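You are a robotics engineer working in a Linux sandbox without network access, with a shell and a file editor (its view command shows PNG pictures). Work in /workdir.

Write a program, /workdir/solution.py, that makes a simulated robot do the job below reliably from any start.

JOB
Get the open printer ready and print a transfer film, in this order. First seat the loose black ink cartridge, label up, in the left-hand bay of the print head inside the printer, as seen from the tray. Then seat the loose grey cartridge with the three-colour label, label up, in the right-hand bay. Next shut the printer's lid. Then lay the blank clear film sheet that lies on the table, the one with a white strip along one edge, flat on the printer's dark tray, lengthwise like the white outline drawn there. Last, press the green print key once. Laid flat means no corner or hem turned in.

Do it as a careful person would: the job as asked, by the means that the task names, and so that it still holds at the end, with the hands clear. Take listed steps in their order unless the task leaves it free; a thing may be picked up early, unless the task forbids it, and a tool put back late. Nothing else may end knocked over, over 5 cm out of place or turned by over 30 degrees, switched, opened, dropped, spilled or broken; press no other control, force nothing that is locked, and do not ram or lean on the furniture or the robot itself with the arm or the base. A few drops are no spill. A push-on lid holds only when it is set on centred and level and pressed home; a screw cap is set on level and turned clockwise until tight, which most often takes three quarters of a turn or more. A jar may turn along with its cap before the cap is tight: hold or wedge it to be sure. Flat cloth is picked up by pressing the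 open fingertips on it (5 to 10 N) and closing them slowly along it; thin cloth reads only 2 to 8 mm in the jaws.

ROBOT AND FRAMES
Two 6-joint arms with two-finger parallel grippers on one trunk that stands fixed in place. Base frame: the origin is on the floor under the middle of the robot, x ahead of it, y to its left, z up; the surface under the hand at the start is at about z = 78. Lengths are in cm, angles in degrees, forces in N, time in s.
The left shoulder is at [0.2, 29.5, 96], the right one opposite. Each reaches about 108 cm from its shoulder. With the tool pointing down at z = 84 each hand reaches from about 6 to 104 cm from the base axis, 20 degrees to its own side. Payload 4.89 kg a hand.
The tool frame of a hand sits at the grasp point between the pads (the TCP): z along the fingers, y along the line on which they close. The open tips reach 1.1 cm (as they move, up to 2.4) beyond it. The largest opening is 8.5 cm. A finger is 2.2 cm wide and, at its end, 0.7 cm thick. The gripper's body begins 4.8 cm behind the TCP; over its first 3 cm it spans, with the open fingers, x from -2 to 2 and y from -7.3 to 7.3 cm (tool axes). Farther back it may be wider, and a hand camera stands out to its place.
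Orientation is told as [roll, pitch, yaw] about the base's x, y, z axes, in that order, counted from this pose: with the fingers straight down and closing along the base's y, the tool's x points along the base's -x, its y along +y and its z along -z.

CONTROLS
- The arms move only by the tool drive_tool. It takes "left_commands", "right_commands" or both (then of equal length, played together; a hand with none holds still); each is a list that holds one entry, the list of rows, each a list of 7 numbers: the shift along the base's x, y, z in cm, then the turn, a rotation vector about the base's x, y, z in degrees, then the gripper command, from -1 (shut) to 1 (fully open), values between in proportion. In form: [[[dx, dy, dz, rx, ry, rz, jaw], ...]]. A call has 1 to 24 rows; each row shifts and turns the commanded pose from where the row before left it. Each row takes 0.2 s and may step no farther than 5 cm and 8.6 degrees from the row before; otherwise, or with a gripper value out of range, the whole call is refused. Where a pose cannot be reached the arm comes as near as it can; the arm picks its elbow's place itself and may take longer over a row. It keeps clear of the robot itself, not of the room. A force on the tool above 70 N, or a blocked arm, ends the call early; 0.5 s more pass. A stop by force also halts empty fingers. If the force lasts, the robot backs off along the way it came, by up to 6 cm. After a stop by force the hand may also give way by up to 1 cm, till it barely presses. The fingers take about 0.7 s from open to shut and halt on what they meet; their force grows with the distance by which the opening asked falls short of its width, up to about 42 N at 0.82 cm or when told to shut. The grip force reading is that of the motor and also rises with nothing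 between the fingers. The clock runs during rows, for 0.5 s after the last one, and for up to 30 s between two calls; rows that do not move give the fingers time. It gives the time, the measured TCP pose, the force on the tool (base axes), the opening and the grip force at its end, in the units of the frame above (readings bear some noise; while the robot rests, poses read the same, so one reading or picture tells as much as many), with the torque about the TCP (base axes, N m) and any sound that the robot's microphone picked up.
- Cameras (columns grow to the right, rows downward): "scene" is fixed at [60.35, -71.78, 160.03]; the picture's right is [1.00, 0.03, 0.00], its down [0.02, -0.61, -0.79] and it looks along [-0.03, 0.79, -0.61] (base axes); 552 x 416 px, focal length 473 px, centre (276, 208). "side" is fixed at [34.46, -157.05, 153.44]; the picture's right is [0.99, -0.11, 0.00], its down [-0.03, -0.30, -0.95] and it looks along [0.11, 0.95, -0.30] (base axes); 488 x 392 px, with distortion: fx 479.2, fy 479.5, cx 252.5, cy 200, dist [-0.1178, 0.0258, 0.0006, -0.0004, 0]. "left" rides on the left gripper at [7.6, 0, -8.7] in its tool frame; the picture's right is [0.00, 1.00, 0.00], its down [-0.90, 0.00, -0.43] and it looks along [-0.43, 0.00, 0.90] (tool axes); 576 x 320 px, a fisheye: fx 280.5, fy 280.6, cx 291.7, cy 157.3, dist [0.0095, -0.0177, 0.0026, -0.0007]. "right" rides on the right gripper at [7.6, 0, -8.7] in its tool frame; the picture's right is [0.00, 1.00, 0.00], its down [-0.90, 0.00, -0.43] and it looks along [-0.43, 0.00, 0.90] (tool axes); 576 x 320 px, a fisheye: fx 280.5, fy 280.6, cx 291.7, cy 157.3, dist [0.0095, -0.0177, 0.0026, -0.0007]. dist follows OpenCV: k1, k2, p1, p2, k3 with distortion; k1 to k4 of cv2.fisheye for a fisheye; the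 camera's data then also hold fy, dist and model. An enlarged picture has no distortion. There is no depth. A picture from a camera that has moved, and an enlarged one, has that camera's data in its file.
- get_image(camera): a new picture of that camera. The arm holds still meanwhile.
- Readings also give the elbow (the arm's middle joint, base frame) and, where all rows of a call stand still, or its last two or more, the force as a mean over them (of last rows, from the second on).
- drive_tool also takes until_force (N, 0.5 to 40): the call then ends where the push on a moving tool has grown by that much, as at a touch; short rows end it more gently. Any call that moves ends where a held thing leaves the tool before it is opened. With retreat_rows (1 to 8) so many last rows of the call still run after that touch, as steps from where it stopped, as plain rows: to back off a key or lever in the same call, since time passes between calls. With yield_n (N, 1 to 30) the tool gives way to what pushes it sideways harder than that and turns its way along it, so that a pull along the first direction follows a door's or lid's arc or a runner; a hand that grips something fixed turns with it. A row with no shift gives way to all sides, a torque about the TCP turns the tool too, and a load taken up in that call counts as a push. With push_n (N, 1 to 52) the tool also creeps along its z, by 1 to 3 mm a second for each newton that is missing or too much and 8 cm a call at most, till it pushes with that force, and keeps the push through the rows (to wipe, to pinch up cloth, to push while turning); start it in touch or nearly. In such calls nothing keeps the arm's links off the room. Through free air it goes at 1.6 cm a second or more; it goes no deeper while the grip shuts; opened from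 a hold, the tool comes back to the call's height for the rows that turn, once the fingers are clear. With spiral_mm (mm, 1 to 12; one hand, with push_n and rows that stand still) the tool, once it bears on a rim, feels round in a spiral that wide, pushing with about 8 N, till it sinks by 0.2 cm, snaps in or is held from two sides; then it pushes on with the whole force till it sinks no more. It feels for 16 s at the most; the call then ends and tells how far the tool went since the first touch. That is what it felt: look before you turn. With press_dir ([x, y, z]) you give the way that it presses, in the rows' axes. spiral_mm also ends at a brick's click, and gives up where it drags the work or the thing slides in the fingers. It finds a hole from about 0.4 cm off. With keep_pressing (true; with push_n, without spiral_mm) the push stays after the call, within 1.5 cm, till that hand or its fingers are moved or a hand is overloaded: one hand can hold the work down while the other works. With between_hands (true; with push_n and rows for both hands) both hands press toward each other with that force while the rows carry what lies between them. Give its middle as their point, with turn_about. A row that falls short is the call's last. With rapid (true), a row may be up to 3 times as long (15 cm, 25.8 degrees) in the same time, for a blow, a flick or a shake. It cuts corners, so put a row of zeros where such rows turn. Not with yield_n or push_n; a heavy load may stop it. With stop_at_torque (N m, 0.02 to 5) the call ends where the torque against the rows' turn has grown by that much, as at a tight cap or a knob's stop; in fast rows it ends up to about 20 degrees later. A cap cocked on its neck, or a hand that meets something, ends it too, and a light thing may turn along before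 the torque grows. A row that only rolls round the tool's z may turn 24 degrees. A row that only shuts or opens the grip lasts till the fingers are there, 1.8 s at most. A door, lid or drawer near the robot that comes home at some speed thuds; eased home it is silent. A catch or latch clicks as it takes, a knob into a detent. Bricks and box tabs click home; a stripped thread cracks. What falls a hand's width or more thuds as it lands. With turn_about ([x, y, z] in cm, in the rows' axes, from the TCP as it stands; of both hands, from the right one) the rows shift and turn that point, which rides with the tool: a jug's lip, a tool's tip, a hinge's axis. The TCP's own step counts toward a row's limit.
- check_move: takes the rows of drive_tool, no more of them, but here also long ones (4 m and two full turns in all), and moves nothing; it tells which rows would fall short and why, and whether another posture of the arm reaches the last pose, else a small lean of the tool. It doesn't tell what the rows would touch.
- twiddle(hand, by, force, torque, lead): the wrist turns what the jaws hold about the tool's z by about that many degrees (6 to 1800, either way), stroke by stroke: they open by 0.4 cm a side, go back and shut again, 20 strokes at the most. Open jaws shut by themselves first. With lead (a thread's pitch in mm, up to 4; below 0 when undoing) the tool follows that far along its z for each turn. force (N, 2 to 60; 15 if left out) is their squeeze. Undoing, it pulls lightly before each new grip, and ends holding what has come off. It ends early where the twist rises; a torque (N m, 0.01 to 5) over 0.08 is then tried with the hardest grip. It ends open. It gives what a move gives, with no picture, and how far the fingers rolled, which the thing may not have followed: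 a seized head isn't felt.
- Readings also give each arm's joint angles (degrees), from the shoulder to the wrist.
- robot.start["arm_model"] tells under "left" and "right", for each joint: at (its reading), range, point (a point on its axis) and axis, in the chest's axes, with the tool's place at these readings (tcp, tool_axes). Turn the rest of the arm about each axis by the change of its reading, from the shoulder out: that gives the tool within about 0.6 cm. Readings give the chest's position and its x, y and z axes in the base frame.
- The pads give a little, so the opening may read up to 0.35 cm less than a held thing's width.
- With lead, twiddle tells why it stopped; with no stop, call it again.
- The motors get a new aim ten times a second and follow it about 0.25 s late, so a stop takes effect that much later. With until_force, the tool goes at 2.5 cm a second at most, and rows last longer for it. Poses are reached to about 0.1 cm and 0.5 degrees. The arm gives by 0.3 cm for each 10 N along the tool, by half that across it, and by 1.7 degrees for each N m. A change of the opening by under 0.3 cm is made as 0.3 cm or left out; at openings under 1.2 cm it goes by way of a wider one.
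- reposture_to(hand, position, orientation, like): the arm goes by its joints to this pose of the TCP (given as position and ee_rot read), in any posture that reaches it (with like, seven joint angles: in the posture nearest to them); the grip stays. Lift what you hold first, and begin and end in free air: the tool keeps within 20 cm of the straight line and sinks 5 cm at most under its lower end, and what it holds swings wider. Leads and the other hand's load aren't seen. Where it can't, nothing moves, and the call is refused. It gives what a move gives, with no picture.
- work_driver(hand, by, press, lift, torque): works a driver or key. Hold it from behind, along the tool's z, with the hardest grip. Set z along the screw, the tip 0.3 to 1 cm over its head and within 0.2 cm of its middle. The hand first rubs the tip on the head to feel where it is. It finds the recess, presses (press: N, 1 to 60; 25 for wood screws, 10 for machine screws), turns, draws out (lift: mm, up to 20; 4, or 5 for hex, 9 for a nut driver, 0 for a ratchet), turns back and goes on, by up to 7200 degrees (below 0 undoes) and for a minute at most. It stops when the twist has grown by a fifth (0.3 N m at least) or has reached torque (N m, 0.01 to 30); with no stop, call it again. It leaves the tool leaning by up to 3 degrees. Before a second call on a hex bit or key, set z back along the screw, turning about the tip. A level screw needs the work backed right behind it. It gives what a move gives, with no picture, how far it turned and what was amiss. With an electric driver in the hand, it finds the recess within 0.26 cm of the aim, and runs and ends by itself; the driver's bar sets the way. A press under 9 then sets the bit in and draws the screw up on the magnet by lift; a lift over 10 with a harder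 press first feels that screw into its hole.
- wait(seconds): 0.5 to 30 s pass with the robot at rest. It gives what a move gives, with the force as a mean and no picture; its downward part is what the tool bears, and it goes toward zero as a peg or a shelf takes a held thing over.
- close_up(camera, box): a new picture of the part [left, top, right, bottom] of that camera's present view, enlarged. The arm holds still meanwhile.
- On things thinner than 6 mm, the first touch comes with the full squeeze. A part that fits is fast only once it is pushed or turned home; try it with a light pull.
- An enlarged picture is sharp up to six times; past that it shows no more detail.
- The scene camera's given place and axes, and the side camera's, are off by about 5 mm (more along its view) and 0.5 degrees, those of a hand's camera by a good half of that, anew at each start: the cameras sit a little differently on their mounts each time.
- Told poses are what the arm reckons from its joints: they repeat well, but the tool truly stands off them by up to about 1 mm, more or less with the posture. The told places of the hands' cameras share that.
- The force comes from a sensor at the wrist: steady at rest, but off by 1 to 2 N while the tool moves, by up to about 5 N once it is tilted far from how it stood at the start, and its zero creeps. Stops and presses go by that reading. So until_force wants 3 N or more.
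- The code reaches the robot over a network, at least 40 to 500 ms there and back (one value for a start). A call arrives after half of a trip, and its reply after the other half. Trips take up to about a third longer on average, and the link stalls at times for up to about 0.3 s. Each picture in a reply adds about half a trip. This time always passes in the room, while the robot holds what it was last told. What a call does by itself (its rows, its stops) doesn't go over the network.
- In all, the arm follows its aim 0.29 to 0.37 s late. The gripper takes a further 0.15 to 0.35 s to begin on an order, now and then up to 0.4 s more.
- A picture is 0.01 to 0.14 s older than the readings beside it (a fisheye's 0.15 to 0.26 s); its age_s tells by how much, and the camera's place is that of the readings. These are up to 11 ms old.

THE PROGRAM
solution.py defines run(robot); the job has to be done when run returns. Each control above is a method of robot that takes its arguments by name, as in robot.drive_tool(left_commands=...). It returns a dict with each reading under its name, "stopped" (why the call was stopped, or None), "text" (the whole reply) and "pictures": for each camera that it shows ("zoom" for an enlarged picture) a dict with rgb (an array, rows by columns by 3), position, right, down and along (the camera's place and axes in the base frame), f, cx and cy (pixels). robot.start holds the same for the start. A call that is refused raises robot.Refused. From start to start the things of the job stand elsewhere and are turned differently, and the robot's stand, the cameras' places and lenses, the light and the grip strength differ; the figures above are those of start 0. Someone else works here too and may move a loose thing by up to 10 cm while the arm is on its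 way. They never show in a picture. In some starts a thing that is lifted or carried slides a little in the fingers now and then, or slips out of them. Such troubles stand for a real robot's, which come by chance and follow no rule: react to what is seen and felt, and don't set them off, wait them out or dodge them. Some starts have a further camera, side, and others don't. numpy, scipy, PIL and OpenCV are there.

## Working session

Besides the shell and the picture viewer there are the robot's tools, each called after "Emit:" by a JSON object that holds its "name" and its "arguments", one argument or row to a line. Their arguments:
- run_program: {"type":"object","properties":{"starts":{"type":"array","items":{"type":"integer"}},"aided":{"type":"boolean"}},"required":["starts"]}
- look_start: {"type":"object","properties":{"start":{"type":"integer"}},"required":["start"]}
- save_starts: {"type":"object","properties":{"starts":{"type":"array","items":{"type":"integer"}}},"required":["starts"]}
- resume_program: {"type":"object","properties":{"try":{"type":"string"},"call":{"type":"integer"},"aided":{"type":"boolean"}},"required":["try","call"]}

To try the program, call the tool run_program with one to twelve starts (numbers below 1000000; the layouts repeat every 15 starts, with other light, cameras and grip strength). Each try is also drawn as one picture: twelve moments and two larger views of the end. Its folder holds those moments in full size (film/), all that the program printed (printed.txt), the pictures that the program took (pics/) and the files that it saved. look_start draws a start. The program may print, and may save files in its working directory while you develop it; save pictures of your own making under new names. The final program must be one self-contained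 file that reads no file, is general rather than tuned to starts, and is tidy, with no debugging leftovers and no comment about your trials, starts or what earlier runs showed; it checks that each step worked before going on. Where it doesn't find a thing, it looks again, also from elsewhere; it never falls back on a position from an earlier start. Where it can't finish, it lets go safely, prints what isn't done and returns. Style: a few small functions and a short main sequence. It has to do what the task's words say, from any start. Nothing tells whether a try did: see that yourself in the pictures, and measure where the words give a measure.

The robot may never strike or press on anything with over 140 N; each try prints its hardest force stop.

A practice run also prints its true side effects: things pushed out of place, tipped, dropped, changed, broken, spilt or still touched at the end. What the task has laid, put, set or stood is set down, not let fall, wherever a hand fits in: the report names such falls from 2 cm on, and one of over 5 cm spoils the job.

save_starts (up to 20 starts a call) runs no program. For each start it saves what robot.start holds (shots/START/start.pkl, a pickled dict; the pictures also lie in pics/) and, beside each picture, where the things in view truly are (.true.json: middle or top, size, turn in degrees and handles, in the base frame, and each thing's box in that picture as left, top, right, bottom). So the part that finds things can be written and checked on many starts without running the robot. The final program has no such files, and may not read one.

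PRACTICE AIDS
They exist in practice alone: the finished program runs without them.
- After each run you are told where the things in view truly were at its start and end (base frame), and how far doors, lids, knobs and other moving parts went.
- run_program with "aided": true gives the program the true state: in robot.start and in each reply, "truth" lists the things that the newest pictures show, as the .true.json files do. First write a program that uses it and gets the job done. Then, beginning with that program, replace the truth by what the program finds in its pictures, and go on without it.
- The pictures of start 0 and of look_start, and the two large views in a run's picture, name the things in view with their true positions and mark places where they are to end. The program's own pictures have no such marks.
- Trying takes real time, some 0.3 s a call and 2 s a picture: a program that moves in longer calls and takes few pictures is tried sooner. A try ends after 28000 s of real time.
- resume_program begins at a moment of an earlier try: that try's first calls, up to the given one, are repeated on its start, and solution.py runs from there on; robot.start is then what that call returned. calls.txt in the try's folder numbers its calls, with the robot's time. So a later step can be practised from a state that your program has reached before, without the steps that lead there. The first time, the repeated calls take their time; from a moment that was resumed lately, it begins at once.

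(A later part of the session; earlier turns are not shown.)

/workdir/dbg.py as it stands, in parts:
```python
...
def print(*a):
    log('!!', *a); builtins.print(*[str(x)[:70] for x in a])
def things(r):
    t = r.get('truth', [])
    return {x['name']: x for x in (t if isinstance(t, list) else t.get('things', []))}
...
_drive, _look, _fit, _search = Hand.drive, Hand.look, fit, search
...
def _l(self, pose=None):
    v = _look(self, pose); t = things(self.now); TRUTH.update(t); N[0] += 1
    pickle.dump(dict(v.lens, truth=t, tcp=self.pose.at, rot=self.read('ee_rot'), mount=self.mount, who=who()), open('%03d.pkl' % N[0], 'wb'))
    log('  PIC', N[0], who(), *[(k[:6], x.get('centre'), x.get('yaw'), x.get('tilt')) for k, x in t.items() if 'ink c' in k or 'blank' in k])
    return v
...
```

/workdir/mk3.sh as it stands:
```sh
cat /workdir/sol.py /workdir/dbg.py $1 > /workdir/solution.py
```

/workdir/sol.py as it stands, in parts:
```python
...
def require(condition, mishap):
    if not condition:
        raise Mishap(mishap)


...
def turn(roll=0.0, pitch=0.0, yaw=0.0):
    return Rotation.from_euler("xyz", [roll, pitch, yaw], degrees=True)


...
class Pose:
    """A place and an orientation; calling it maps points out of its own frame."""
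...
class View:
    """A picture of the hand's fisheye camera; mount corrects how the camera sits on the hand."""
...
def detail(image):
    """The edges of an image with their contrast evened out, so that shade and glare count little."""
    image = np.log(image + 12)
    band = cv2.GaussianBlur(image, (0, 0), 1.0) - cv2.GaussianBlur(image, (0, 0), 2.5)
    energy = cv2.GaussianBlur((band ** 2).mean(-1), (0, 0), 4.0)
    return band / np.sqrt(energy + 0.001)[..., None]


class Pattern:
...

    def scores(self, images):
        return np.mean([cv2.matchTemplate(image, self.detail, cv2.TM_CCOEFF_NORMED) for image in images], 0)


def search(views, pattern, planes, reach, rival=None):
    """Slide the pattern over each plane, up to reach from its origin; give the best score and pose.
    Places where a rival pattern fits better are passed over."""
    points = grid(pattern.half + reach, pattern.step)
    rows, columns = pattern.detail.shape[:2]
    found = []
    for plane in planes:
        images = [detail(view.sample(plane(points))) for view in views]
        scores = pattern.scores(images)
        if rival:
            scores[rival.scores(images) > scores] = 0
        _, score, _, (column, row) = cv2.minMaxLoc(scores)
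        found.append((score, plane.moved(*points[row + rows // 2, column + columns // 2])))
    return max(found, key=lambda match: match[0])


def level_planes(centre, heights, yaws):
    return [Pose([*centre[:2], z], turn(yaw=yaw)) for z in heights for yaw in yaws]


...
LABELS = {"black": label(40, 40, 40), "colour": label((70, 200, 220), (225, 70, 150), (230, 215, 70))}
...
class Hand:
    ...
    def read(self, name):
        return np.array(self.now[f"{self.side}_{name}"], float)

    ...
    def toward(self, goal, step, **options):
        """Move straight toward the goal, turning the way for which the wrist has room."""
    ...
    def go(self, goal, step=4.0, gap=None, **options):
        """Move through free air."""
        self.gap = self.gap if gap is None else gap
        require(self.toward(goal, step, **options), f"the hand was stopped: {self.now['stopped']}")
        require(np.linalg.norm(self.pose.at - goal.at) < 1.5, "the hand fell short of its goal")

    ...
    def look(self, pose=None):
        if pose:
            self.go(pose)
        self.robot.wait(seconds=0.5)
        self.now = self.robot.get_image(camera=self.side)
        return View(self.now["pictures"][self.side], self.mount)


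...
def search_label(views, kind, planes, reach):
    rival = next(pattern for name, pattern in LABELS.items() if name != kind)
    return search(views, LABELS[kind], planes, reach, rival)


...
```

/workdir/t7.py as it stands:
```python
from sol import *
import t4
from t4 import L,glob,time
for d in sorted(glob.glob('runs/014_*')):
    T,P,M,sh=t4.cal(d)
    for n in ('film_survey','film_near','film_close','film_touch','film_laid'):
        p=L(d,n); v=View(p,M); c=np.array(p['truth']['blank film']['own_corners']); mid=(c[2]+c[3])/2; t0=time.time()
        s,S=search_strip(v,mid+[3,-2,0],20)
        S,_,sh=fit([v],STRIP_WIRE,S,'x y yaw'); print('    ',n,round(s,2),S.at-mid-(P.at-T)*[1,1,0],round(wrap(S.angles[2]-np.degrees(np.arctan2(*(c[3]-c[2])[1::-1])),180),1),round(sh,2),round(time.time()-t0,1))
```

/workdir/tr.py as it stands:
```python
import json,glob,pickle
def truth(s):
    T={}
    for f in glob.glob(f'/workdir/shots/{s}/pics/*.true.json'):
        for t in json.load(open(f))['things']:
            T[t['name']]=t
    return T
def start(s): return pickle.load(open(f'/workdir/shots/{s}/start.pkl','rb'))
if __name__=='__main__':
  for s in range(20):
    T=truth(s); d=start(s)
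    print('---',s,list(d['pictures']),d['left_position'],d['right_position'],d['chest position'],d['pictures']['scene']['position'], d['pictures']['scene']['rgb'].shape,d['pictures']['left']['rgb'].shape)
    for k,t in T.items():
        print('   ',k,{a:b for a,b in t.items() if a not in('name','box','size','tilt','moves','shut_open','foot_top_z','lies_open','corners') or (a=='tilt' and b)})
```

Emit:
{"name": "run_program", "arguments": {
  "starts": [19,22,30],
  "aided": true
}}

```text
start 19: the program crashed; ended at 7 s after 4 calls; force stops 0; side effects: none; picture: runs/015_start19/film.png
truly, at the start (base frame, cm): black ink cartridge middle [49.0, 25.0, 80.9], turned -90.0 degrees; black cartridge bay top [89.8, 13.0, 84.0], turned -90.0 degrees; colour ink cartridge middle [47.3, 43.7, 80.9], turned 173.0 degrees; colour cartridge bay top [89.8, 6.0, 84.0], turned -90.0 degrees; printer lid middle [101.0, -1.0, 101.8], turned to 105.0 degrees (shut 0.0, open 105.0); blank film middle [35.0, -1.0, 78.0], its own corners [[45.5, -15.9, 78.0], [24.5, -15.9, 78.0], [24.5, 13.8, 78.0], [45.5, 13.8, 78.0]], 100% lying open; printer tray top [68.5, -1.0, 81.5], turned -90.0 degrees; print key middle [62.0, -18.3, 83.1], slid to -0.0 (shut 0.0, open 0.2); power key middle [55.0, -18.3, 83.1], slid to -0.0 (shut 0.0, open 0.2)
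truly, at the end (base frame, cm): black ink cartridge middle [49.0, 25.0, 80.9], turned -90.0 degrees; black cartridge bay top [89.8, 13.0, 84.0], turned -90.0 degrees; colour ink cartridge middle [47.3, 43.7, 80.9], turned 173.0 degrees; colour cartridge bay top [89.8, 6.0, 84.0], turned -90.0 degrees; printer lid middle [101.0, -1.0, 101.8], turned to 105.0 degrees (shut 0.0, open 105.0); blank film middle [35.0, -1.0, 78.0], its own corners [[45.5, -15.9, 78.0], [24.5, -15.9, 78.0], [24.5, 13.8, 78.0], [45.5, 13.8, 78.0]], 100% lying open; printer tray top [68.5, -1.0, 81.5], turned -90.0 degrees; print key middle [62.0, -18.3, 83.1], slid to -0.0 (shut 0.0, open 0.2); plant spray bottle trigger middle [76.4, 27.0, 96.0], turned to -0.0 degrees (shut 0.0, open 20.0)
truly, parts that move: printer lid turns from 0 (shut) to 105 (open) degrees: 105 at the start, 105 to 105 on the way, 105 at the end; print key slides from 0 (shut) to 2 (open) mm: -0 at the start, -0 to -0 on the way, -0 at the end; power key slides from 0 (shut) to 2 (open) mm: -0 at the start, -0 to -0 on the way, -0 at the end; plant spray bottle trigger turns from 0 (shut) to 20 (open) degrees: -0 at the start, -0 to -0 on the way, -0 at the end
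Traceback (most recent call last):
  File "solution.py", line 625, in run
    if not persist(hand, job, *step):
           ~~~~~~~^^^^^^^^^^^^^^^^^^
  File "solution.py", line 604, in persist
    step(hand, job, *arguments)
    ~~~~^^^^^^^^^^^^^^^^^^^^^^^
  File "solution.py", line 314, in find_printer
    view = hand.look(Pose([52, y, 125], turn(pitch=-8)))
  File "solution.py", line 656, in _l
    pickle.dump(dict(v.lens, truth=t, tcp=self.pose.at, rot=self.read('ee_rot'), mount=self.mount, who=who()), open('%03d.pkl' % N[0], 'wb'))
                                          ^^^^^^^^^
  File "solution.py", line 253, in pose
    return Pose(self.read("position"), turn(*self.read("ee_rot")))
                ~~~~~~~~~^^^^^^^^^^^^
  File "solution.py", line 249, in read
    return np.array(self.now[f"{self.side}_{name}"], float)
                    ~~~~~~~~^^^^^^^^^^^^^^^^^^^^^^^
KeyError: 'left_position'

start 22: the program crashed; ended at 6 s after 4 calls; force stops 0; side effects: none; picture: runs/015_start22/film.png
truly, at the start (base frame, cm): black ink cartridge middle [38.4, 34.8, 80.9], turned 7.0 degrees; black cartridge bay top [84.8, 18.0, 84.0], turned -90.0 degrees; colour ink cartridge middle [30.4, 24.2, 80.9], turned -58.0 degrees; colour cartridge bay top [84.8, 11.0, 84.0], turned -90.0 degrees; printer lid middle [96.0, 4.0, 101.8], turned to 105.0 degrees (shut 0.0, open 105.0); blank film middle [30.0, 4.0, 78.0], its own corners [[40.5, -10.9, 78.0], [19.5, -10.9, 78.0], [19.5, 18.8, 78.0], [40.5, 18.8, 78.0]], 100% lying open; printer tray top [63.5, 4.0, 81.5], turned -90.0 degrees; print key middle [57.0, -13.3, 83.1], slid to -0.0 (shut 0.0, open 0.2)
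truly, at the end (base frame, cm): black ink cartridge middle [38.4, 34.8, 80.9], turned 7.0 degrees; black cartridge bay top [84.8, 18.0, 84.0], turned -90.0 degrees; colour ink cartridge middle [30.4, 24.2, 80.9], turned -58.0 degrees; colour cartridge bay top [84.8, 11.0, 84.0], turned -90.0 degrees; printer lid middle [96.0, 4.0, 101.8], turned to 105.0 degrees (shut 0.0, open 105.0); blank film middle [30.0, 4.0, 78.0], its own corners [[40.5, -10.9, 78.0], [19.5, -10.9, 78.0], [19.5, 18.8, 78.0], [40.5, 18.8, 78.0]], 100% lying open; printer tray top [63.5, 4.0, 81.5], turned -90.0 degrees; print key middle [57.0, -13.3, 83.1], slid to -0.0 (shut 0.0, open 0.2); plant spray bottle trigger middle [71.4, 32.0, 96.0], turned to -0.0 degrees (shut 0.0, open 20.0)
truly, parts that move: printer lid turns from 0 (shut) to 105 (open) degrees: 105 at the start, 105 to 105 on the way, 105 at the end; print key slides from 0 (shut) to 2 (open) mm: -0 at the start, -0 to -0 on the way, -0 at the end; plant spray bottle trigger turns from 0 (shut) to 20 (open) degrees: -0 at the start, -0 to -0 on the way, -0 at the end
Traceback (most recent call last):
  File "solution.py", line 625, in run
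    if not persist(hand, job, *step):
           ~~~~~~~^^^^^^^^^^^^^^^^^^
  File "solution.py", line 604, in persist
    step(hand, job, *arguments)
    ~~~~^^^^^^^^^^^^^^^^^^^^^^^
  File "solution.py", line 314, in find_printer
    view = hand.look(Pose([52, y, 125], turn(pitch=-8)))
  File "solution.py", line 656, in _l
    pickle.dump(dict(v.lens, truth=t, tcp=self.pose.at, rot=self.read('ee_rot'), mount=self.mount, who=who()), open('%03d.pkl' % N[0], 'wb'))
                                          ^^^^^^^^^
  File "solution.py", line 253, in pose
    return Pose(self.read("position"), turn(*self.read("ee_rot")))
                ~~~~~~~~~^^^^^^^^^^^^
  File "solution.py", line 249, in read
    return np.array(self.now[f"{self.side}_{name}"], float)
                    ~~~~~~~~^^^^^^^^^^^^^^^^^^^^^^^
KeyError: 'left_position'

start 30: the program crashed; ended at 6 s after 4 calls; force stops 0; side effects: none; picture: runs/015_start30/film.png
truly, at the start (base frame, cm): black ink cartridge middle [42.1, 19.0, 80.9], turned -81.0 degrees; black cartridge bay top [84.8, 13.0, 84.0], turned -90.0 degrees; colour ink cartridge middle [29.2, 29.9, 80.9], turned -143.0 degrees; colour cartridge bay top [84.8, 6.0, 84.0], turned -90.0 degrees; printer lid middle [96.0, -1.0, 101.8], turned to 105.0 degrees (shut 0.0, open 105.0); blank film middle [30.0, -1.0, 78.0], its own corners [[40.5, -15.8, 78.0], [19.5, -15.8, 78.0], [19.5, 13.8, 78.0], [40.5, 13.8, 78.0]], 100% lying open; printer tray top [63.5, -1.0, 81.5], turned -90.0 degrees; print key middle [57.0, -18.2, 83.1], slid to -0.0 (shut 0.0, open 0.2); plant spray bottle trigger middle [71.4, 27.0, 96.0], turned to -0.0 degrees (shut 0.0, open 20.0); lamp arm middle [90.3, 38.7, 122.6], turned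 to 0.0 degrees (shut 0.0, open 80.0); round brush middle [74.3, 35.8, 88.9], turned -17.0 degrees; plant spray bottle middle [74.5, 27.0, 89.2], turned 0.0 degrees
truly, at the end (base frame, cm): black ink cartridge middle [42.1, 19.0, 80.9], turned -81.0 degrees; black cartridge bay top [84.8, 13.0, 84.0], turned -90.0 degrees; colour ink cartridge middle [29.2, 29.9, 80.9], turned -143.0 degrees; colour cartridge bay top [84.8, 6.0, 84.0], turned -90.0 degrees; printer lid middle [96.0, -1.0, 101.8], turned to 105.0 degrees (shut 0.0, open 105.0); blank film middle [30.0, -1.0, 78.0], its own corners [[40.5, -15.8, 78.0], [19.5, -15.8, 78.0], [19.5, 13.8, 78.0], [40.5, 13.8, 78.0]], 100% lying open; printer tray top [63.5, -1.0, 81.5], turned -90.0 degrees; print key middle [57.0, -18.2, 83.1], slid to -0.0 (shut 0.0, open 0.2); plant spray bottle trigger middle [71.4, 27.0, 96.0], turned to -0.0 degrees (shut 0.0, open 20.0)
truly, parts that move: printer lid turns from 0 (shut) to 105 (open) degrees: 105 at the start, 105 to 105 on the way, 105 at the end; print key slides from 0 (shut) to 2 (open) mm: -0 at the start, -0 to -0 on the way, -0 at the end; plant spray bottle trigger turns from 0 (shut) to 20 (open) degrees: -0 at the start, -0 to -0 on the way, -0 at the end; lamp arm turns from 0 (shut) to 80 (open) degrees: 0 at the start, 0 to 0 on the way, 0 at the end
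Traceback (most recent call last):
  File "solution.py", line 625, in run
    if not persist(hand, job, *step):
           ~~~~~~~^^^^^^^^^^^^^^^^^^
  File "solution.py", line 604, in persist
    step(hand, job, *arguments)
    ~~~~^^^^^^^^^^^^^^^^^^^^^^^
  File "solution.py", line 314, in find_printer
    view = hand.look(Pose([52, y, 125], turn(pitch=-8)))
  File "solution.py", line 656, in _l
    pickle.dump(dict(v.lens, truth=t, tcp=self.pose.at, rot=self.read('ee_rot'), mount=self.mount, who=who()), open('%03d.pkl' % N[0], 'wb'))
                                          ^^^^^^^^^
  File "solution.py", line 253, in pose
    return Pose(self.read("position"), turn(*self.read("ee_rot")))
                ~~~~~~~~~^^^^^^^^^^^^
  File "solution.py", line 249, in read
    return np.array(self.now[f"{self.side}_{name}"], float)
                    ~~~~~~~~^^^^^^^^^^^^^^^^^^^^^^^
KeyError: 'left_position'
```

```bash
cd /workdir && python - <<'EOF'
s=open('sol.py').read()
s=s.replace('''        self.robot.wait(seconds=0.5)
        self.now = self.robot.get_image(camera=self.side)
        return View(self.now["pictures"][self.side], self.mount)''','''        self.now = self.robot.wait(seconds=0.5)
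        return View(self.robot.get_image(camera=self.side)["pictures"][self.side], self.mount)''')
open('sol.py','w').write(s)
s=open('dbg.py').read()
s=s.replace("v = _look(self, pose); t = things(self.now);","v = _look(self, pose); t = things(LAST[0]);")
s+='''
LAST = [None]; _run = run
class Spy:
    def __init__(s, robot): s.r = robot
    def __getattr__(s, n): return getattr(s.r, n)
    def get_image(s, **k): LAST[0] = s.r.get_image(**k); return LAST[0]
def run(robot): _run(Spy(robot))
'''
open('dbg.py','w').write(s)
EOF
./mk3.sh; python t7.py | cut -c1-60 | paste - - - - -
```

```text
     film_survey 0.84 [-0.21 -0.51  0.  ] 0.3 0.91 0.7	     film_near 0.8 [ 0.02 -0.49  0.  ] 0.4 0.86 0.7	     film_close 0.75 [-0.35 -0.38  0.  ] 0.4 0.89 0.7	     film_touch 0.63 [-3.12 -0.2   0.  ] -0.0 0.57 0.8	     film_laid 1.0 [-0.46  0.07  0.  ] -0.1 1.0 0.7
     film_survey 0.97 [ 0.24 -0.39  0.  ] -0.1 0.93 0.7	     film_near 0.96 [ 0.   -0.41  0.  ] -0.1 1.0 0.7	     film_close 0.93 [-1.14 -0.29  0.  ] 0.0 0.95 0.8	     film_touch 0.72 [-5.33 -0.33  0.  ] -0.1 0.68 0.7	     film_laid 1.0 [-0.49  0.05  0.  ] -0.3 1.0 0.8
     film_survey 0.86 [-0.19 -0.37  0.  ] -0.1 0.89 0.7	     film_near 0.94 [ 0.01 -0.52  0.  ] 0.0 1.0 0.7	     film_close 0.94 [-1.05 -0.45  0.  ] 0.2 0.98 0.7	     film_touch 0.67 [-3.73 -0.22  0.  ] 0.4 0.7 0.8	     film_laid 0.98 [-0.46  0.03  0.  ] 0.1 1.0 0.7
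     film_survey 0.88 [-0.08 -0.47  0.  ] -0.2 1.0 0.7	     film_near 0.93 [ 0.03 -0.44  0.  ] -0.1 1.0 0.7	     film_close 0.92 [-0.7  -0.47  0.  ] -0.1 0.98 0.8	     film_touch 0.66 [-5.59 -0.52  0.  ] 0.2 0.7 0.8	     film_laid 0.99 [-0.54  0.08  0.  ] -0.1 1.0 0.7
     film_survey 0.8 [-0.11 -0.49  0.  ] -0.3 0.84 0.7	     film_near 0.86 [-0.09 -0.56  0.  ] -0.2 0.91 0.8	     film_close 0.82 [-0.34 -0.6   0.  ] -0.0 0.93 0.7	     film_touch 0.67 [-3.21 -0.29  0.  ] -0.2 0.64 0.8	     film_laid 0.99 [-0.5   0.04  0.  ] 0.2 1.0 0.7
```

Emit:
{"name": "run_program", "arguments": {
  "starts": [19,22],
  "aided": true
}}

```text
start 19: the program ran to its end; ended at 399 s after 239 calls; force stops 0; side effects: none; picture: runs/016_start19/film.png
truly, at the start (base frame, cm): black ink cartridge middle [49.0, 25.0, 80.9], turned -90.0 degrees; black cartridge bay top [89.8, 13.0, 84.0], turned -90.0 degrees; colour ink cartridge middle [47.3, 43.7, 80.9], turned 173.0 degrees; colour cartridge bay top [89.8, 6.0, 84.0], turned -90.0 degrees; printer lid middle [101.0, -1.0, 101.8], turned to 105.0 degrees (shut 0.0, open 105.0); blank film middle [35.0, -1.0, 78.0], its own corners [[45.5, -15.9, 78.0], [24.5, -15.9, 78.0], [24.5, 13.8, 78.0], [45.5, 13.8, 78.0]], 100% lying open; printer tray top [68.5, -1.0, 81.5], turned -90.0 degrees; print key middle [62.0, -18.3, 83.1], slid to -0.0 (shut 0.0, open 0.2); power key middle [55.0, -18.3, 83.1], slid to -0.0 (shut 0.0, open 0.2)
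truly, at the end (base frame, cm): black ink cartridge middle [49.0, 25.0, 80.9], turned -90.0 degrees; black cartridge bay top [89.8, 13.0, 84.0], turned -90.0 degrees; colour ink cartridge middle [47.3, 43.7, 80.9], turned 173.0 degrees; colour cartridge bay top [89.8, 6.0, 84.0], turned -90.0 degrees; printer lid middle [101.0, -1.0, 101.8], turned to 105.0 degrees (shut 0.0, open 105.0); blank film middle [35.0, -1.0, 78.0], its own corners [[45.5, -15.9, 78.0], [24.5, -15.9, 78.0], [24.5, 13.8, 78.0], [45.5, 13.8, 78.0]], 100% lying open; printer tray top [68.5, -1.0, 81.5], turned -90.0 degrees; print key middle [62.0, -18.3, 83.1], slid to -0.0 (shut 0.0, open 0.2); printer tray middle [68.5, -1.0, 81.1], slid to 0.0 (shut 0.0, open 34.8); plant spray bottle trigger middle [76.4, 27.0, 96.0], turned to -0.0 degrees (shut 0.0, open 20.0); power key middle [55.0, -18.3, 83.1], slid to -0.0 (shut 0.0, open 0.2); clean key middle [69.0, -18.3, 83.1], slid to -0.0 (shut 0.0, open 0.2); plant spray bottle middle [79.5, 27.0, 89.2], turned 0.0 degrees; print head middle [91.8, 9.5, 84.7], slid to 0.0 (shut 0.0, open 21.0); round brush middle [79.3, 35.8, 88.9], turned -17.0 degrees; flat brush middle [78.0, 40.8, 89.0], turned -158.0 degrees
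truly, parts that move: printer lid turns from 0 (shut) to 105 (open) degrees: 105 at the start, 105 to 105 on the way, 105 at the end; print key slides from 0 (shut) to 2 (open) mm: -0 at the start, -0 to -0 on the way, -0 at the end; power key slides from 0 (shut) to 2 (open) mm: -0 at the start, -0 to -0 on the way, -0 at the end; plant spray bottle trigger turns from 0 (shut) to 20 (open) degrees: -0 at the start, -0 to -0 on the way, -0 at the end; printer tray slides from 0 (shut) to 348 (open) mm: 0 at the start, 0 to 0 on the way, 0 at the end; clean key slides from 0 (shut) to 2 (open) mm: -0 at the start, -0 to -0 on the way, -0 at the end; print head slides from 0 (shut) to 210 (open) mm: 0 at the start, 0 to 0 on the way, 0 at the end; dryer switch turns from -11 (shut) to 11 (open) degrees: -11 at the start, -11 to -11 on the way, -11 at the end
seat_cartridge: the hand fell short of its goal
seat_cartridge: the black cartridge was not found
seat_cartridge: the hand fell short of its goal
seat_cartridge: the hand fell short of its goal
seat_cartridge: the hand fell short of its goal
seat_cartridge: the hand fell short of its goal
Not done: seat the black cartridge, seat the colour cartridge, shut the lid, lay

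start 22: the program ran to its end; ended at 199 s after 126 calls; force stops 0; side effects: none; picture: runs/016_start22/film.png
truly, at the start (base frame, cm): black ink cartridge middle [38.4, 34.8, 80.9], turned 7.0 degrees; black cartridge bay top [84.8, 18.0, 84.0], turned -90.0 degrees; colour ink cartridge middle [30.4, 24.2, 80.9], turned -58.0 degrees; colour cartridge bay top [84.8, 11.0, 84.0], turned -90.0 degrees; printer lid middle [96.0, 4.0, 101.8], turned to 105.0 degrees (shut 0.0, open 105.0); blank film middle [30.0, 4.0, 78.0], its own corners [[40.5, -10.9, 78.0], [19.5, -10.9, 78.0], [19.5, 18.8, 78.0], [40.5, 18.8, 78.0]], 100% lying open; printer tray top [63.5, 4.0, 81.5], turned -90.0 degrees; print key middle [57.0, -13.3, 83.1], slid to -0.0 (shut 0.0, open 0.2)
truly, at the end (base frame, cm): black ink cartridge middle [38.4, 34.8, 80.9], turned 7.0 degrees; black cartridge bay top [84.8, 18.0, 84.0], turned -90.0 degrees; colour ink cartridge middle [30.4, 24.2, 80.9], turned -58.0 degrees; colour cartridge bay top [84.8, 11.0, 84.0], turned -90.0 degrees; printer lid middle [96.0, 4.0, 101.8], turned to 105.0 degrees (shut 0.0, open 105.0); blank film middle [30.0, 4.0, 78.0], its own corners [[40.5, -10.9, 78.0], [19.5, -10.9, 78.0], [19.5, 18.8, 78.0], [40.5, 18.8, 78.0]], 100% lying open; printer tray top [63.5, 4.0, 81.5], turned -90.0 degrees; print key middle [57.0, -13.3, 83.1], slid to -0.0 (shut 0.0, open 0.2); printer tray middle [63.5, 4.0, 81.1], slid to 0.0 (shut 0.0, open 34.8); plant spray bottle trigger middle [71.4, 32.0, 96.0], turned to -0.0 degrees (shut 0.0, open 20.0); power key middle [50.0, -13.3, 83.1], slid to -0.0 (shut 0.0, open 0.2); clean key middle [64.0, -13.3, 83.1], slid to -0.0 (shut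 0.0, open 0.2); plant spray bottle middle [74.5, 32.0, 89.2], turned 0.0 degrees; print head middle [86.8, 14.5, 84.7], slid to 0.0 (shut 0.0, open 21.0); round brush middle [74.3, 40.8, 88.9], turned -17.0 degrees; flat brush middle [73.0, 45.8, 89.0], turned -158.0 degrees
truly, parts that move: printer lid turns from 0 (shut) to 105 (open) degrees: 105 at the start, 105 to 105 on the way, 105 at the end; print key slides from 0 (shut) to 2 (open) mm: -0 at the start, -0 to -0 on the way, -0 at the end; plant spray bottle trigger turns from 0 (shut) to 20 (open) degrees: -0 at the start, -0 to -0 on the way, -0 at the end; printer tray slides from 0 (shut) to 348 (open) mm: 0 at the start, 0 to 0 on the way, 0 at the end; clean key slides from 0 (shut) to 2 (open) mm: -0 at the start, -0 to -0 on the way, -0 at the end; power key slides from 0 (shut) to 2 (open) mm: -0 at the start, -0 to -0 on the way, -0 at the end; print head slides from 0 (shut) to 210 (open) mm: 0 at the start, 0 to 0 on the way, 0 at the end; dryer switch turns from -11 (shut) to 11 (open) degrees: -11 at the start, -11 to -11 on the way, -11 at the end
seat_cartridge: the hand fell short of its goal
seat_cartridge: the hand fell short of its goal
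seat_cartridge: the hand fell short of its goal
seat_cartridge: the hand fell short of its goal
seat_cartridge: the hand fell short of its goal
seat_cartridge: the hand fell short of its goal
Not done: seat the black cartridge, seat the colour cartridge, shut the lid, lay
```

```bash
cd /workdir && head -50 runs/016_start22/log.txt | cut -c1-210; echo; sed -n 24,60p runs/016_start19/log.txt | cut -c1-210; python - <<'EOF'
from tr import *
print(start(0)['arm_model']['left'])
EOF
```

```text
toward t 2.8 [25.03, -44.97, 121.9] [0.2, -0.1, 0.0] F [0.7, 0.3, 0.4] w 8.53 j7 -53.2 
find_printer/look/go/toward t 4.9 [51.96, 4.93, 125.05] [0.1, -7.6, 0.1] F [-0.6, -0.2, -0.8] w 8.53 j7 27.2 
  PIC 1 find_printer ('black ', [38.4, 34.8, 80.9], 7.0, 0) ('colour', [30.4, 24.2, 80.9], -58.0, 0) ('blank ', [30.0, 4.0, 78.0], None, None)
  search find_printer 0.53 [63.5  3.5 81.5] [0. 0. 0.] 0.3s
find_printer/look/go/toward t 8.0 [59.51, 3.56, 116.52] [-0.1, 0.0, 0.1] F [-0.2, 0.4, -0.2] w 8.53 j7 24.0 
  PIC 2 find_printer ('black ', [38.4, 34.8, 80.9], 7.0, 0) ('colour', [30.4, 24.2, 80.9], -58.0, 0) ('blank ', [30.0, 4.0, 78.0], None, None)
find_printer/look/go/toward t 12.6 [57.45, -2.55, 94.47] [0.1, -0.2, 90.0] F [-0.2, -0.2, -0.1] w 8.53 j7 119.6 
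  PIC 3 find_printer ('black ', [38.4, 34.8, 80.9], 7.0, 0) ('colour', [30.4, 24.2, 80.9], -58.0, 0) ('blank ', [30.0, 4.0, 78.0], None, None)
find_printer/look/go/toward t 17.1 [55.46, 11.51, 94.53] [0.1, 0.0, -0.2] F [0.0, 0.1, -0.3] w 8.53 j7 18.1 
  PIC 4 find_printer ('black ', [38.4, 34.8, 80.9], 7.0, 0) ('colour', [30.4, 24.2, 80.9], -58.0, 0) ('blank ', [30.0, 4.0, 78.0], None, None)
find_printer/look/go/toward t 20.2 [51.52, -2.55, 99.47] [-0.1, -34.8, 0.1] F [0.5, 0.7, -1.1] w 8.53 j7 35.0 
  PIC 5 find_printer ('black ', [38.4, 34.8, 80.9], 7.0, 0) ('colour', [30.4, 24.2, 80.9], -58.0, 0) ('blank ', [30.0, 4.0, 78.0], None, None)
find_printer/look/go/toward t 25.7 [67.52, 9.53, 97.54] [-0.2, -0.2, -90.0] F [-0.3, 0.0, -0.5] w 8.53 j7 -73.4 
  PIC 6 find_printer ('black ', [38.4, 34.8, 80.9], 7.0, 0) ('colour', [30.4, 24.2, 80.9], -58.0, 0) ('blank ', [30.0, 4.0, 78.0], None, None)
find_printer/look/go/toward t 30.6 [73.49, -0.53, 97.51] [0.0, -10.1, -0.1] F [0.3, 0.6, -0.4] w 8.53 j7 23.4 
  PIC 7 find_printer ('black ', [38.4, 34.8, 80.9], 7.0, 0) ('colour', [30.4, 24.2, 80.9], -58.0, 0) ('blank ', [30.0, 4.0, 78.0], None, None)
  fit find_printer [63.61  3.93 81.57] [0.   0.   0.04] share 0.78 [-0.    0.01 -0.03 -0.07  0.24  0.05]
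find_bays/go/toward t 33.5 [71.62, 10.89, 101.58] [-0.1, -0.1, 0.2] F [0.5, 0.2, -0.3] w 8.53 j7 14.9 
find_bays/look_into/look/go/toward t 35.0 [84.92, 10.91, 98.55] [0.1, 0.1, 0.1] F [0.7, 0.7, 0.0] w 8.53 j7 12.5 
  PIC 8 find_bays/look_into ('black ', [38.4, 34.8, 80.9], 7.0, 0) ('colour', [30.4, 24.2, 80.9], -58.0, 0) ('blank ', [30.0, 4.0, 78.0], None, None)
  search find_bays 0.73 [84.9  10.95 86.57] [0.   0.   0.04] 0.0s
  fit find_bays [84.91 10.94 86.57] [0.   0.   0.04] share 1.00 
find_bays/look_into/look/go/toward t 37.3 [84.89, 17.93, 98.6] [0.1, 0.1, -0.2] F [0.4, 0.2, -0.3] w 8.53 j7 7.5 
  PIC 9 find_bays/look_into ('black ', [38.4, 34.8, 80.9], 7.0, 0) ('colour', [30.4, 24.2, 80.9], -58.0, 0) ('blank ', [30.0, 4.0, 78.0], None, None)
  search find_bays 0.74 [84.9  17.95 86.57] [0.   0.   0.04] 0.0s
  fit find_bays [84.87 17.95 86.57] [0.   0.   0.04] share 1.00 
find_bays/go/toward t 40.8 [55.6, 8.92, 103.51] [0.0, 0.0, 0.2] F [0.1, 0.1, 0.0] w 8.53 j7 20.9 
seat_cartridge/find_cartridge/look/go/toward t 43.3 [39.49, 33.94, 117.83] [-0.4, 9.6, 0.1] F [0.2, -0.4, -0.5] w 8.53 j7 -8.3 
  PIC 10 seat_cartridge/find_cartridge ('black ', [38.4, 34.8, 80.9], 7.0, 0) ('colour', [30.4, 24.2, 80.9], -58.0, 0) ('blank ', [30.0, 4.0, 78.0], None, None)
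  search seat_cartridge/find_cartridge/search_label 1.00 [16.17 20.66 84.57] [  0.   0. 170.] 2.8s
seat_cartridge/find_cartridge/look_round/look/go/toward t 49.7 [17.73, 13.7, 99.82] [0.5, 0.3, 0.2] F [-0.1, -0.5, -0.2] w 8.53 j7 41.9 
  PIC 11 seat_cartridge/find_cartridge/look_round ('black ', [38.4, 34.8, 80.9], 7.0, 0) ('colour', [30.4, 24.2, 80.9], -58.0, 0) ('blank ', [30.0, 4.0, 78.0], None, None)
seat_cartridge/find_cartridge/look_round/look/go/toward t 52.4 [17.83, 27.6, 99.8] [-0.2, -0.1, -0.4] F [0.1, 0.0, -0.8] w 8.53 j7 3.9 
  PIC 12 seat_cartridge/find_cartridge/look_round ('black ', [38.4, 34.8, 80.9], 7.0, 0) ('colour', [30.4, 24.2, 80.9], -58.0, 0) ('blank ', [30.0, 4.0, 78.0], None, None)
seat_cartridge/find_cartridge/look_round/look/go/toward t 54.7 [17.72, 20.7, 99.86] [-0.1, -0.2, 0.1] F [0.5, 0.2, -0.4] w 8.53 j7 27.8 
  PIC 13 seat_cartridge/find_cartridge/look_round ('black ', [38.4, 34.8, 80.9], 7.0, 0) ('colour', [30.4, 24.2, 80.9], -58.0, 0) ('blank ', [30.0, 4.0, 78.0], None, None)
  search seat_cartridge/find_cartridge/find_standing/search_label 0.36 [15.87 23.86 87.  ] [  0.   0. 180.] 2.0s
  fit seat_cartridge/find_cartridge/find_standing [16.   23.98 86.68] [  0.     0.   179.88] share 0.38 
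seat_cartridge/find_cartridge/look/go/toward t 60.1 [39.59, 8.96, 117.85] [0.2, 10.1, 0.1] F [0.0, 0.2, 0.0] w 8.53 j7 25.5 
  PIC 14 seat_cartridge/find_cartridge ('black ', [38.4, 34.8, 80.9], 7.0, 0) ('colour', [30.4, 24.2, 80.9], -58.0, 0) ('blank ', [30.0, 4.0, 78.0], None, None)
  search seat_cartridge/find_cartridge/search_label 1.00 [15.4  24.91 84.57] [  0.   0. 180.] 2.7s
seat_cartridge/find_cartridge/look_round/look/go/toward t 66.3 [16.91, 17.92, 99.9] [-0.1, -0.1, 0.2] F [-0.2, 0.0, -0.4] w 8.53 j7 35.3 
  PIC 15 seat_cartridge/find_cartridge/look_round ('black ', [38.4, 34.8, 80.9], 7.0, 0) ('colour', [30.4, 24.2, 80.9], -58.0, 0) ('blank ', [30.0, 4.0, 78.0], None, None)
seat_cartridge/find_cartridge/look_round/look/go/toward t 69.0 [16.98, 29.96, 99.84] [0.1, -0.3, -0.4] F [0.7, -0.5, -0.4] w 8.53 j7 -8.3 
!! seat_cartridge: the hand fell short of its goal
back_off/toward t 70.1 [16.96, 30.0, 102.84] [0.2, -0.3, -0.4] F [0.1, 0.6, -0.8] w 8.53 j7 -8.0 
back_off/grip t 71.0 [16.97, 30.01, 102.82] [0.2, -0.3, -0.4] F [0.1, 0.5, -0.8] w 8.53 j7 -8.0 
back_off/toward t 74.1 [55.61, 8.84, 103.53] [0.1, 0.2, 0.1] F [0.3, 0.3, -0.5] w 8.53 j7 20.9 
seat_cartridge/find_cartridge/look/go/toward t 76.6 [39.46, 33.97, 117.87] [-0.4, 9.8, 0.1] F [0.1, -0.2, -0.2] w 8.53 j7 -8.3 
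  PIC 16 seat_cartridge/find_cartridge ('black ', [38.4, 34.8, 80.9], 7.0, 0) ('colour', [30.4, 24.2, 80.9], -58.0, 0) ('blank ', [30.0, 4.0, 78.0], None, None)

  PIC 9 find_bays/look_into ('black ', [49.0, 25.0, 80.9], -90.0, 0) ('colour', [47.3, 43.7, 80.9], 173.0, 0) ('blank ', [35.0, -1.0, 78.0], None, None)
  search find_bays 0.76 [89.68 12.88 86.42] [0.   0.   0.07] 0.0s
  fit find_bays [89.67 12.84 86.42] [0.   0.   0.07] share 1.00 
find_bays/go/toward t 46.1 [60.33, 3.83, 103.43] [0.0, -0.2, 0.1] F [0.7, 0.1, 0.0] w 8.51 j7 23.6 
seat_cartridge/find_cartridge/look/go/toward t 48.7 [44.37, 28.8, 117.7] [-0.2, 10.0, 0.0] F [0.3, 0.5, -0.4] w 8.51 j7 -0.3 
  PIC 10 seat_cartridge/find_cartridge ('black ', [49.0, 25.0, 80.9], -90.0, 0) ('colour', [47.3, 43.7, 80.9], 173.0, 0) ('blank ', [35.0, -1.0, 78.0], None, None)
  search seat_cartridge/find_cartridge/search_label 1.00 [21.36 33.41 84.42] [  0.   0. 180.] 2.8s
seat_cartridge/find_cartridge/look_round/look/go/toward t 55.5 [23.01, 26.45, 99.75] [-0.1, -0.1, 0.2] F [0.5, 0.2, -0.1] w 8.51 j7 7.0 
  PIC 11 seat_cartridge/find_cartridge/look_round ('black ', [49.0, 25.0, 80.9], -90.0, 0) ('colour', [47.3, 43.7, 80.9], 173.0, 0) ('blank ', [35.0, -1.0, 78.0], None, None)
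seat_cartridge/find_cartridge/look_round/look/go/toward t 58.7 [22.88, 37.0, 99.73] [0.1, -0.1, 0.1] F [0.9, 0.1, -0.4] w 8.51 j7 -32.9 
!! seat_cartridge: the hand fell short of its goal
back_off/toward t 59.9 [22.88, 37.01, 102.7] [0.2, -0.1, 0.1] F [0.1, 0.1, -0.1] w 8.51 j7 -32.8 
back_off/grip t 61.0 [22.88, 37.01, 102.69] [0.2, -0.1, 0.1] F [0.1, 0.3, -0.1] w 8.51 j7 -32.8 
back_off/toward t 64.6 [60.47, 3.85, 103.44] [0.2, 0.1, -0.3] F [0.3, 0.3, -0.7] w 8.51 j7 23.2 
seat_cartridge/find_cartridge/look/go/toward t 67.3 [44.25, 28.79, 117.81] [-0.5, 9.6, 0.0] F [0.3, 0.4, -0.8] w 8.51 j7 -0.5 
  PIC 12 seat_cartridge/find_cartridge ('black ', [49.0, 25.0, 80.9], -90.0, 0) ('colour', [47.3, 43.7, 80.9], 173.0, 0) ('blank ', [35.0, -1.0, 78.0], None, None)
  search seat_cartridge/find_cartridge/search_label 0.89 [21.66 29.41 84.42] [  0.   0. 180.] 2.8s
seat_cartridge/find_cartridge/look_round/look/go/toward t 74.0 [23.22, 22.44, 99.77] [0.2, 0.3, 0.1] F [0.7, 0.5, -0.7] w 8.51 j7 17.9 
  PIC 13 seat_cartridge/find_cartridge/look_round ('black ', [49.0, 25.0, 80.9], -90.0, 0) ('colour', [47.3, 43.7, 80.9], 173.0, 0) ('blank ', [35.0, -1.0, 78.0], None, None)
seat_cartridge/find_cartridge/look_round/look/go/toward t 77.5 [23.15, 36.38, 99.68] [0.0, -0.2, 0.0] F [0.0, -0.7, -0.5] w 8.51 j7 -30.1 
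  PIC 14 seat_cartridge/find_cartridge/look_round ('black ', [49.0, 25.0, 80.9], -90.0, 0) ('colour', [47.3, 43.7, 80.9], 173.0, 0) ('blank ', [35.0, -1.0, 78.0], None, None)
seat_cartridge/find_cartridge/look_round/look/go/toward t 80.3 [23.35, 29.5, 99.8] [0.2, -0.2, 0.0] F [0.4, 0.2, 0.7] w 8.51 j7 -2.8 
  PIC 15 seat_cartridge/find_cartridge/look_round ('black ', [49.0, 25.0, 80.9], -90.0, 0) ('colour', [47.3, 43.7, 80.9], 173.0, 0) ('blank ', [35.0, -1.0, 78.0], None, None)
  search seat_cartridge/find_cartridge/find_standing/search_label 0.31 [23.26 27.01 85.4 ] [  0.   0. -90.] 2.0s
  fit seat_cartridge/find_cartridge/find_standing [23.22 27.02 85.29] [  0.     0.   -89.24] share 0.38 
seat_cartridge/find_cartridge/look/go/toward t 86.6 [44.33, 3.72, 117.54] [0.1, 10.2, 0.0] F [0.2, 0.9, -0.5] w 8.51 j7 28.1 
  PIC 16 seat_cartridge/find_cartridge ('black ', [49.0, 25.0, 80.9], -90.0, 0) ('colour', [47.3, 43.7, 80.9], 173.0, 0) ('blank ', [35.0, -1.0, 78.0], None, None)
  search seat_cartridge/find_cartridge/search_label 1.00 [21.29 -2.59 84.42] [  0.   0. 180.] 2.9s
seat_cartridge/find_cartridge/look_round/look/go/toward t 93.5 [22.93, -9.62, 99.84] [0.1, 0.0, 0.1] F [0.6, 0.7, 0.1] w 8.51 j7 57.6 
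  PIC 17 seat_cartridge/find_cartridge/look_round ('black ', [49.0, 25.0, 80.9], -90.0, 0) ('colour', [47.3, 43.7, 80.9], 173.0, 0) ('blank ', [35.0, -1.0, 78.0], None, None)
seat_cartridge/find_cartridge/look_round/look/go/toward t 96.6 [22.83, 4.37, 99.64] [-0.2, 0.2, 0.1] F [0.0, 0.2, -0.9] w 8.51 j7 46.9 
  PIC 18 seat_cartridge/find_cartridge/look_round ('black ', [49.0, 25.0, 80.9], -90.0, 0) ('colour', [47.3, 43.7, 80.9], 173.0, 0) ('blank ', [35.0, -1.0, 78.0], None, None)
seat_cartridge/find_cartridge/look_round/look/go/toward t 99.4 [22.9, -2.51, 99.78] [0.1, 0.0, 0.1] F [0.3, 0.3, -0.6] w 8.51 j7 53.0 
  PIC 19 seat_cartridge/find_cartridge/look_round ('black ', [49.0, 25.0, 80.9], -90.0, 0) ('colour', [47.3, 43.7, 80.9], 173.0, 0) ('blank ', [35.0, -1.0, 78.0], None, None)
  search seat_cartridge/find_cartridge/find_standing/search_label 0.33 [24.09 -4.19 85.4 ] [0. 0. 0.] 2.0s
  fit seat_cartridge/find_cartridge/find_standing [24.08 -4.2  85.45] [0.  0.  2.4] share 0.33 
seat_cartridge/find_cartridge/look/go/toward t 106.3 [61.33, 3.83, 117.63] [-0.1, 9.9, -0.1] F [0.5, -0.1, -0.3] w 8.51 j7 21.3 
{'at': [24.92, -8.29, 0.0, 75.13, 66.92, 90.02, 24.92], 'range': [[-170.0, 170.0], [-95.0, 112.0], [0.0, 0.0], [2.0, 164.0], [-66.0, 273.0], [-170.0, 170.0], [-175.0, 175.0]], 'point': [[6.0, 42.0, 0.0], [0.18, 29.49, 0.0], [0.18, 29.49, 0.0], [0.15, 43.95, 42.06], [32.84, 28.76, 57.47], [27.48, 17.24, 57.47], [36.57, 13.02, 47.48]], 'axis': [[0.0, 0.0, -1.0], [0.4214, 0.9069, 0.0], [0.0, 0.0, 0.0], [0.4214, 0.9069, 0.0], [-0.4214, -0.9069, 0.0], [0.9069, -0.4214, 0.0013], [-0.0013, 0.0002, 1.0]], 'slides': [False, False, False, False, False, False, False], 'tcp': [36.58, 13.02, 33.28], 'tool_axes': [[-1.0, 0.0, -0.0013], [0.0, 1.0, -0.0002], [0.0013, -0.0002, -1.0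]]}
```

```bash
cd /workdir && python - <<'EOF'
s=open('sol.py').read()
s=s.replace('''    def scores(self, images):
        return np.mean([cv2.matchTemplate(image, self.detail, cv2.TM_CCOEFF_NORMED) for image in images], 0)
''','''    def scores(self, image):
        """The correlation with each part of an image; near zero where that is blank."""
        window = np.ones(self.detail.shape[:2], np.float32)
        energy = np.maximum(cv2.matchTemplate((image ** 2).sum(-1), window, cv2.TM_CCORR), 0.1 * window.size)
        return cv2.matchTemplate(image, self.detail, cv2.TM_CCORR) / np.sqrt(energy) / np.linalg.norm(self.detail)
''')
s=s.replace('''        scores = pattern.scores(images)
        if rival:
            scores[rival.scores(images) > scores] = 0
''','''        scores = np.mean([pattern.scores(image) for image in images], 0)
        if rival:
            scores[np.mean([rival.scores(image) for image in images], 0) > scores] = 0
''')
s=s.replace('''        if pose:
            self.go(pose)
''','''        """Take a picture, from as near to this pose as the arm comes."""
        require(not pose or self.toward(pose, 4), f"the hand was stopped: {self.now['stopped']}")
''')
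open('sol.py','w').write(s)
EOF
./mk3.sh; cat > t8.py <<'EOF'
from sol import *
import pickle,time
np.set_printoptions(precision=2,suppress=True,linewidth=200)
def V(d,n):
    p=pickle.load(open(f'runs/{d}/{n:03d}.pkl','rb')); v=View(p,p['mount']); v.truth=p['truth']; v.hand=Pose(p['tcp'],turn(*p['rot'])); return v
if __name__=='__main__':
  for d,spot in (('016_start22',[36.5,34,84.5]),('016_start19',[41.5,29,84.5])):
    v=V(d,10)
    for k in LABELS:
        t0=time.time(); s,P=search_label([v],k,level_planes(spot,[84.5],range(0,360,10)),22); print(k,s,P.at,P.angles,v.truth[k+' ink cartridge']['centre'],time.time()-t0)
EOF
python t8.py
```

```text
black 0.7372191548347473 [38.42 34.64 84.5 ] [  0.   0. 100.] [38.4, 34.8, 80.9] 2.6401166915893555
colour 0.7609943151473999 [30.59 24.24 84.5 ] [ 0.  0. 30.] [30.4, 24.2, 80.9] 2.7158169746398926
black 0.7762506604194641 [48.6 24.9 84.5] [0. 0. 0.] [49.0, 25.0, 80.9] 2.8284170627593994
colour 0.6788922548294067 [46.96 43.27 84.5 ] [   0.    0. -100.] [47.3, 43.7, 80.9] 2.770400047302246
```

Emit:
{"name": "run_program", "arguments": {
  "starts": [19,22],
  "aided": true
}}

```text
start 19: the program ran to its end; ended at 357 s after 207 calls; force stops 0; side effects: none; picture: runs/017_start19/film.png
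truly, at the start (base frame, cm): black ink cartridge middle [49.0, 25.0, 80.9], turned -90.0 degrees; black cartridge bay top [89.8, 13.0, 84.0], turned -90.0 degrees; colour ink cartridge middle [47.3, 43.7, 80.9], turned 173.0 degrees; colour cartridge bay top [89.8, 6.0, 84.0], turned -90.0 degrees; printer lid middle [101.0, -1.0, 101.8], turned to 105.0 degrees (shut 0.0, open 105.0); blank film middle [35.0, -1.0, 78.0], its own corners [[45.5, -15.9, 78.0], [24.5, -15.9, 78.0], [24.5, 13.8, 78.0], [45.5, 13.8, 78.0]], 100% lying open; printer tray top [68.5, -1.0, 81.5], turned -90.0 degrees; print key middle [62.0, -18.3, 83.1], slid to -0.0 (shut 0.0, open 0.2); power key middle [55.0, -18.3, 83.1], slid to -0.0 (shut 0.0, open 0.2)
truly, at the end (base frame, cm): black ink cartridge middle [89.8, 13.0, 86.9], turned -90.0 degrees; black cartridge bay top [89.8, 12.9, 84.0], turned -90.0 degrees; colour ink cartridge middle [89.8, 6.0, 86.9], turned -90.0 degrees; colour cartridge bay top [89.8, 5.9, 84.0], turned -90.0 degrees; printer lid middle [90.4, -1.0, 92.4], turned to -0.0 degrees (shut 0.0, open 105.0); blank film middle [68.7, -0.9, 81.5], its own corners [[53.8, -11.4, 81.5], [53.8, 9.6, 81.5], [83.5, 9.6, 81.5], [83.5, -11.4, 81.5]], 100% lying open; printer tray top [68.6, -1.0, 81.5], turned -90.0 degrees; print key middle [62.0, -18.3, 83.1], slid to -0.0 (shut 0.0, open 0.2); printer tray middle [68.6, -1.0, 81.1], slid to 0.08 (shut 0.0, open 34.8); clean key middle [69.0, -18.3, 83.1], slid to -0.0 (shut 0.0, open 0.2); power key middle [55.0, -18.3, 83.1], slid to -0.0 (shut 0.0, open 0.2); plant spray bottle trigger middle [76.4, 27.0, 96.0], turned to -0.0 degrees (shut 0.0, open 20.0); print head middle [91.8, 9.4, 84.7], slid to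 0.04 (shut 0.0, open 21.0); plant spray bottle middle [79.5, 27.0, 89.2], turned 0.0 degrees; dryer switch middle [65.5, -35.5, 83.6], turned to -11.0 degrees (shut -11.0, open 11.0)
truly, parts that move: printer lid turns from 0 (shut) to 105 (open) degrees: 105 at the start, -0 to 105 on the way, -0 at the end; print key slides from 0 (shut) to 2 (open) mm: -0 at the start, -0 to 1.2 on the way, -0 at the end; power key slides from 0 (shut) to 2 (open) mm: -0 at the start, -0 to -0 on the way, -0 at the end; plant spray bottle trigger turns from 0 (shut) to 20 (open) degrees: -0 at the start, -0 to -0 on the way, -0 at the end; printer tray slides from 0 (shut) to 348 (open) mm: 0 at the start, 0 to 262.3 on the way, 0.8 at the end; clean key slides from 0 (shut) to 2 (open) mm: -0 at the start, -0 to -0 on the way, -0 at the end; print head slides from 0 (shut) to 210 (open) mm: 0 at the start, 0 to 203 on the way, 0.4 at the end; dryer switch turns from -11 (shut) to 11 (open) degrees: -11 at the start, -11 to -11 on the way, -11 at the end
The film is printed.

start 22: the program ran to its end; ended at 328 s after 210 calls; force stops 0; side effects: none; picture: runs/017_start22/film.png
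truly, at the start (base frame, cm): black ink cartridge middle [38.4, 34.8, 80.9], turned 7.0 degrees; black cartridge bay top [84.8, 18.0, 84.0], turned -90.0 degrees; colour ink cartridge middle [30.4, 24.2, 80.9], turned -58.0 degrees; colour cartridge bay top [84.8, 11.0, 84.0], turned -90.0 degrees; printer lid middle [96.0, 4.0, 101.8], turned to 105.0 degrees (shut 0.0, open 105.0); blank film middle [30.0, 4.0, 78.0], its own corners [[40.5, -10.9, 78.0], [19.5, -10.9, 78.0], [19.5, 18.8, 78.0], [40.5, 18.8, 78.0]], 100% lying open; printer tray top [63.5, 4.0, 81.5], turned -90.0 degrees; print key middle [57.0, -13.3, 83.1], slid to -0.0 (shut 0.0, open 0.2)
truly, at the end (base frame, cm): black ink cartridge middle [84.8, 18.1, 86.9], turned -90.0 degrees; colour ink cartridge middle [84.8, 11.0, 86.9], turned -90.0 degrees; colour cartridge bay top [84.8, 11.0, 84.0], turned -90.0 degrees; printer lid middle [85.4, 4.0, 92.4], turned to -0.0 degrees (shut 0.0, open 105.0); blank film middle [63.6, 4.0, 81.5], its own corners [[48.8, -6.7, 81.5], [48.6, 14.3, 81.5], [78.3, 14.6, 81.5], [78.5, -6.4, 81.5]], 100% lying open; printer tray top [63.6, 4.0, 81.5], turned -90.0 degrees; print key middle [57.0, -13.3, 83.1], slid to -0.0 (shut 0.0, open 0.2); printer tray middle [63.6, 4.0, 81.1], slid to 0.08 (shut 0.0, open 34.8); clean key middle [64.0, -13.3, 83.1], slid to -0.0 (shut 0.0, open 0.2); power key middle [50.0, -13.3, 83.1], slid to -0.0 (shut 0.0, open 0.2); plant spray bottle trigger middle [71.4, 32.0, 96.0], turned to -0.0 degrees (shut 0.0, open 20.0); print head middle [86.8, 14.5, 84.7], slid to 0.02 (shut 0.0, open 21.0); plant spray bottle middle [74.5, 32.0, 89.2], turned 0.0 degrees; dryer switch middle [60.5, -30.5, 83.6], turned to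 -11.0 degrees (shut -11.0, open 11.0)
truly, parts that move: printer lid turns from 0 (shut) to 105 (open) degrees: 105 at the start, -0 to 105 on the way, -0 at the end; print key slides from 0 (shut) to 2 (open) mm: -0 at the start, -0 to 1.2 on the way, -0 at the end; plant spray bottle trigger turns from 0 (shut) to 20 (open) degrees: -0 at the start, -0 to -0 on the way, -0 at the end; printer tray slides from 0 (shut) to 348 (open) mm: 0 at the start, 0 to 259.9 on the way, 0.8 at the end; clean key slides from 0 (shut) to 2 (open) mm: -0 at the start, -0 to -0 on the way, -0 at the end; power key slides from 0 (shut) to 2 (open) mm: -0 at the start, -0 to -0 on the way, -0 at the end; print head slides from 0 (shut) to 210 (open) mm: 0 at the start, 0 to 209.8 on the way, 0.2 at the end; dryer switch turns from -11 (shut) to 11 (open) degrees: -11 at the start, -11 to -11 on the way, -11 at the end
The film is printed.
```

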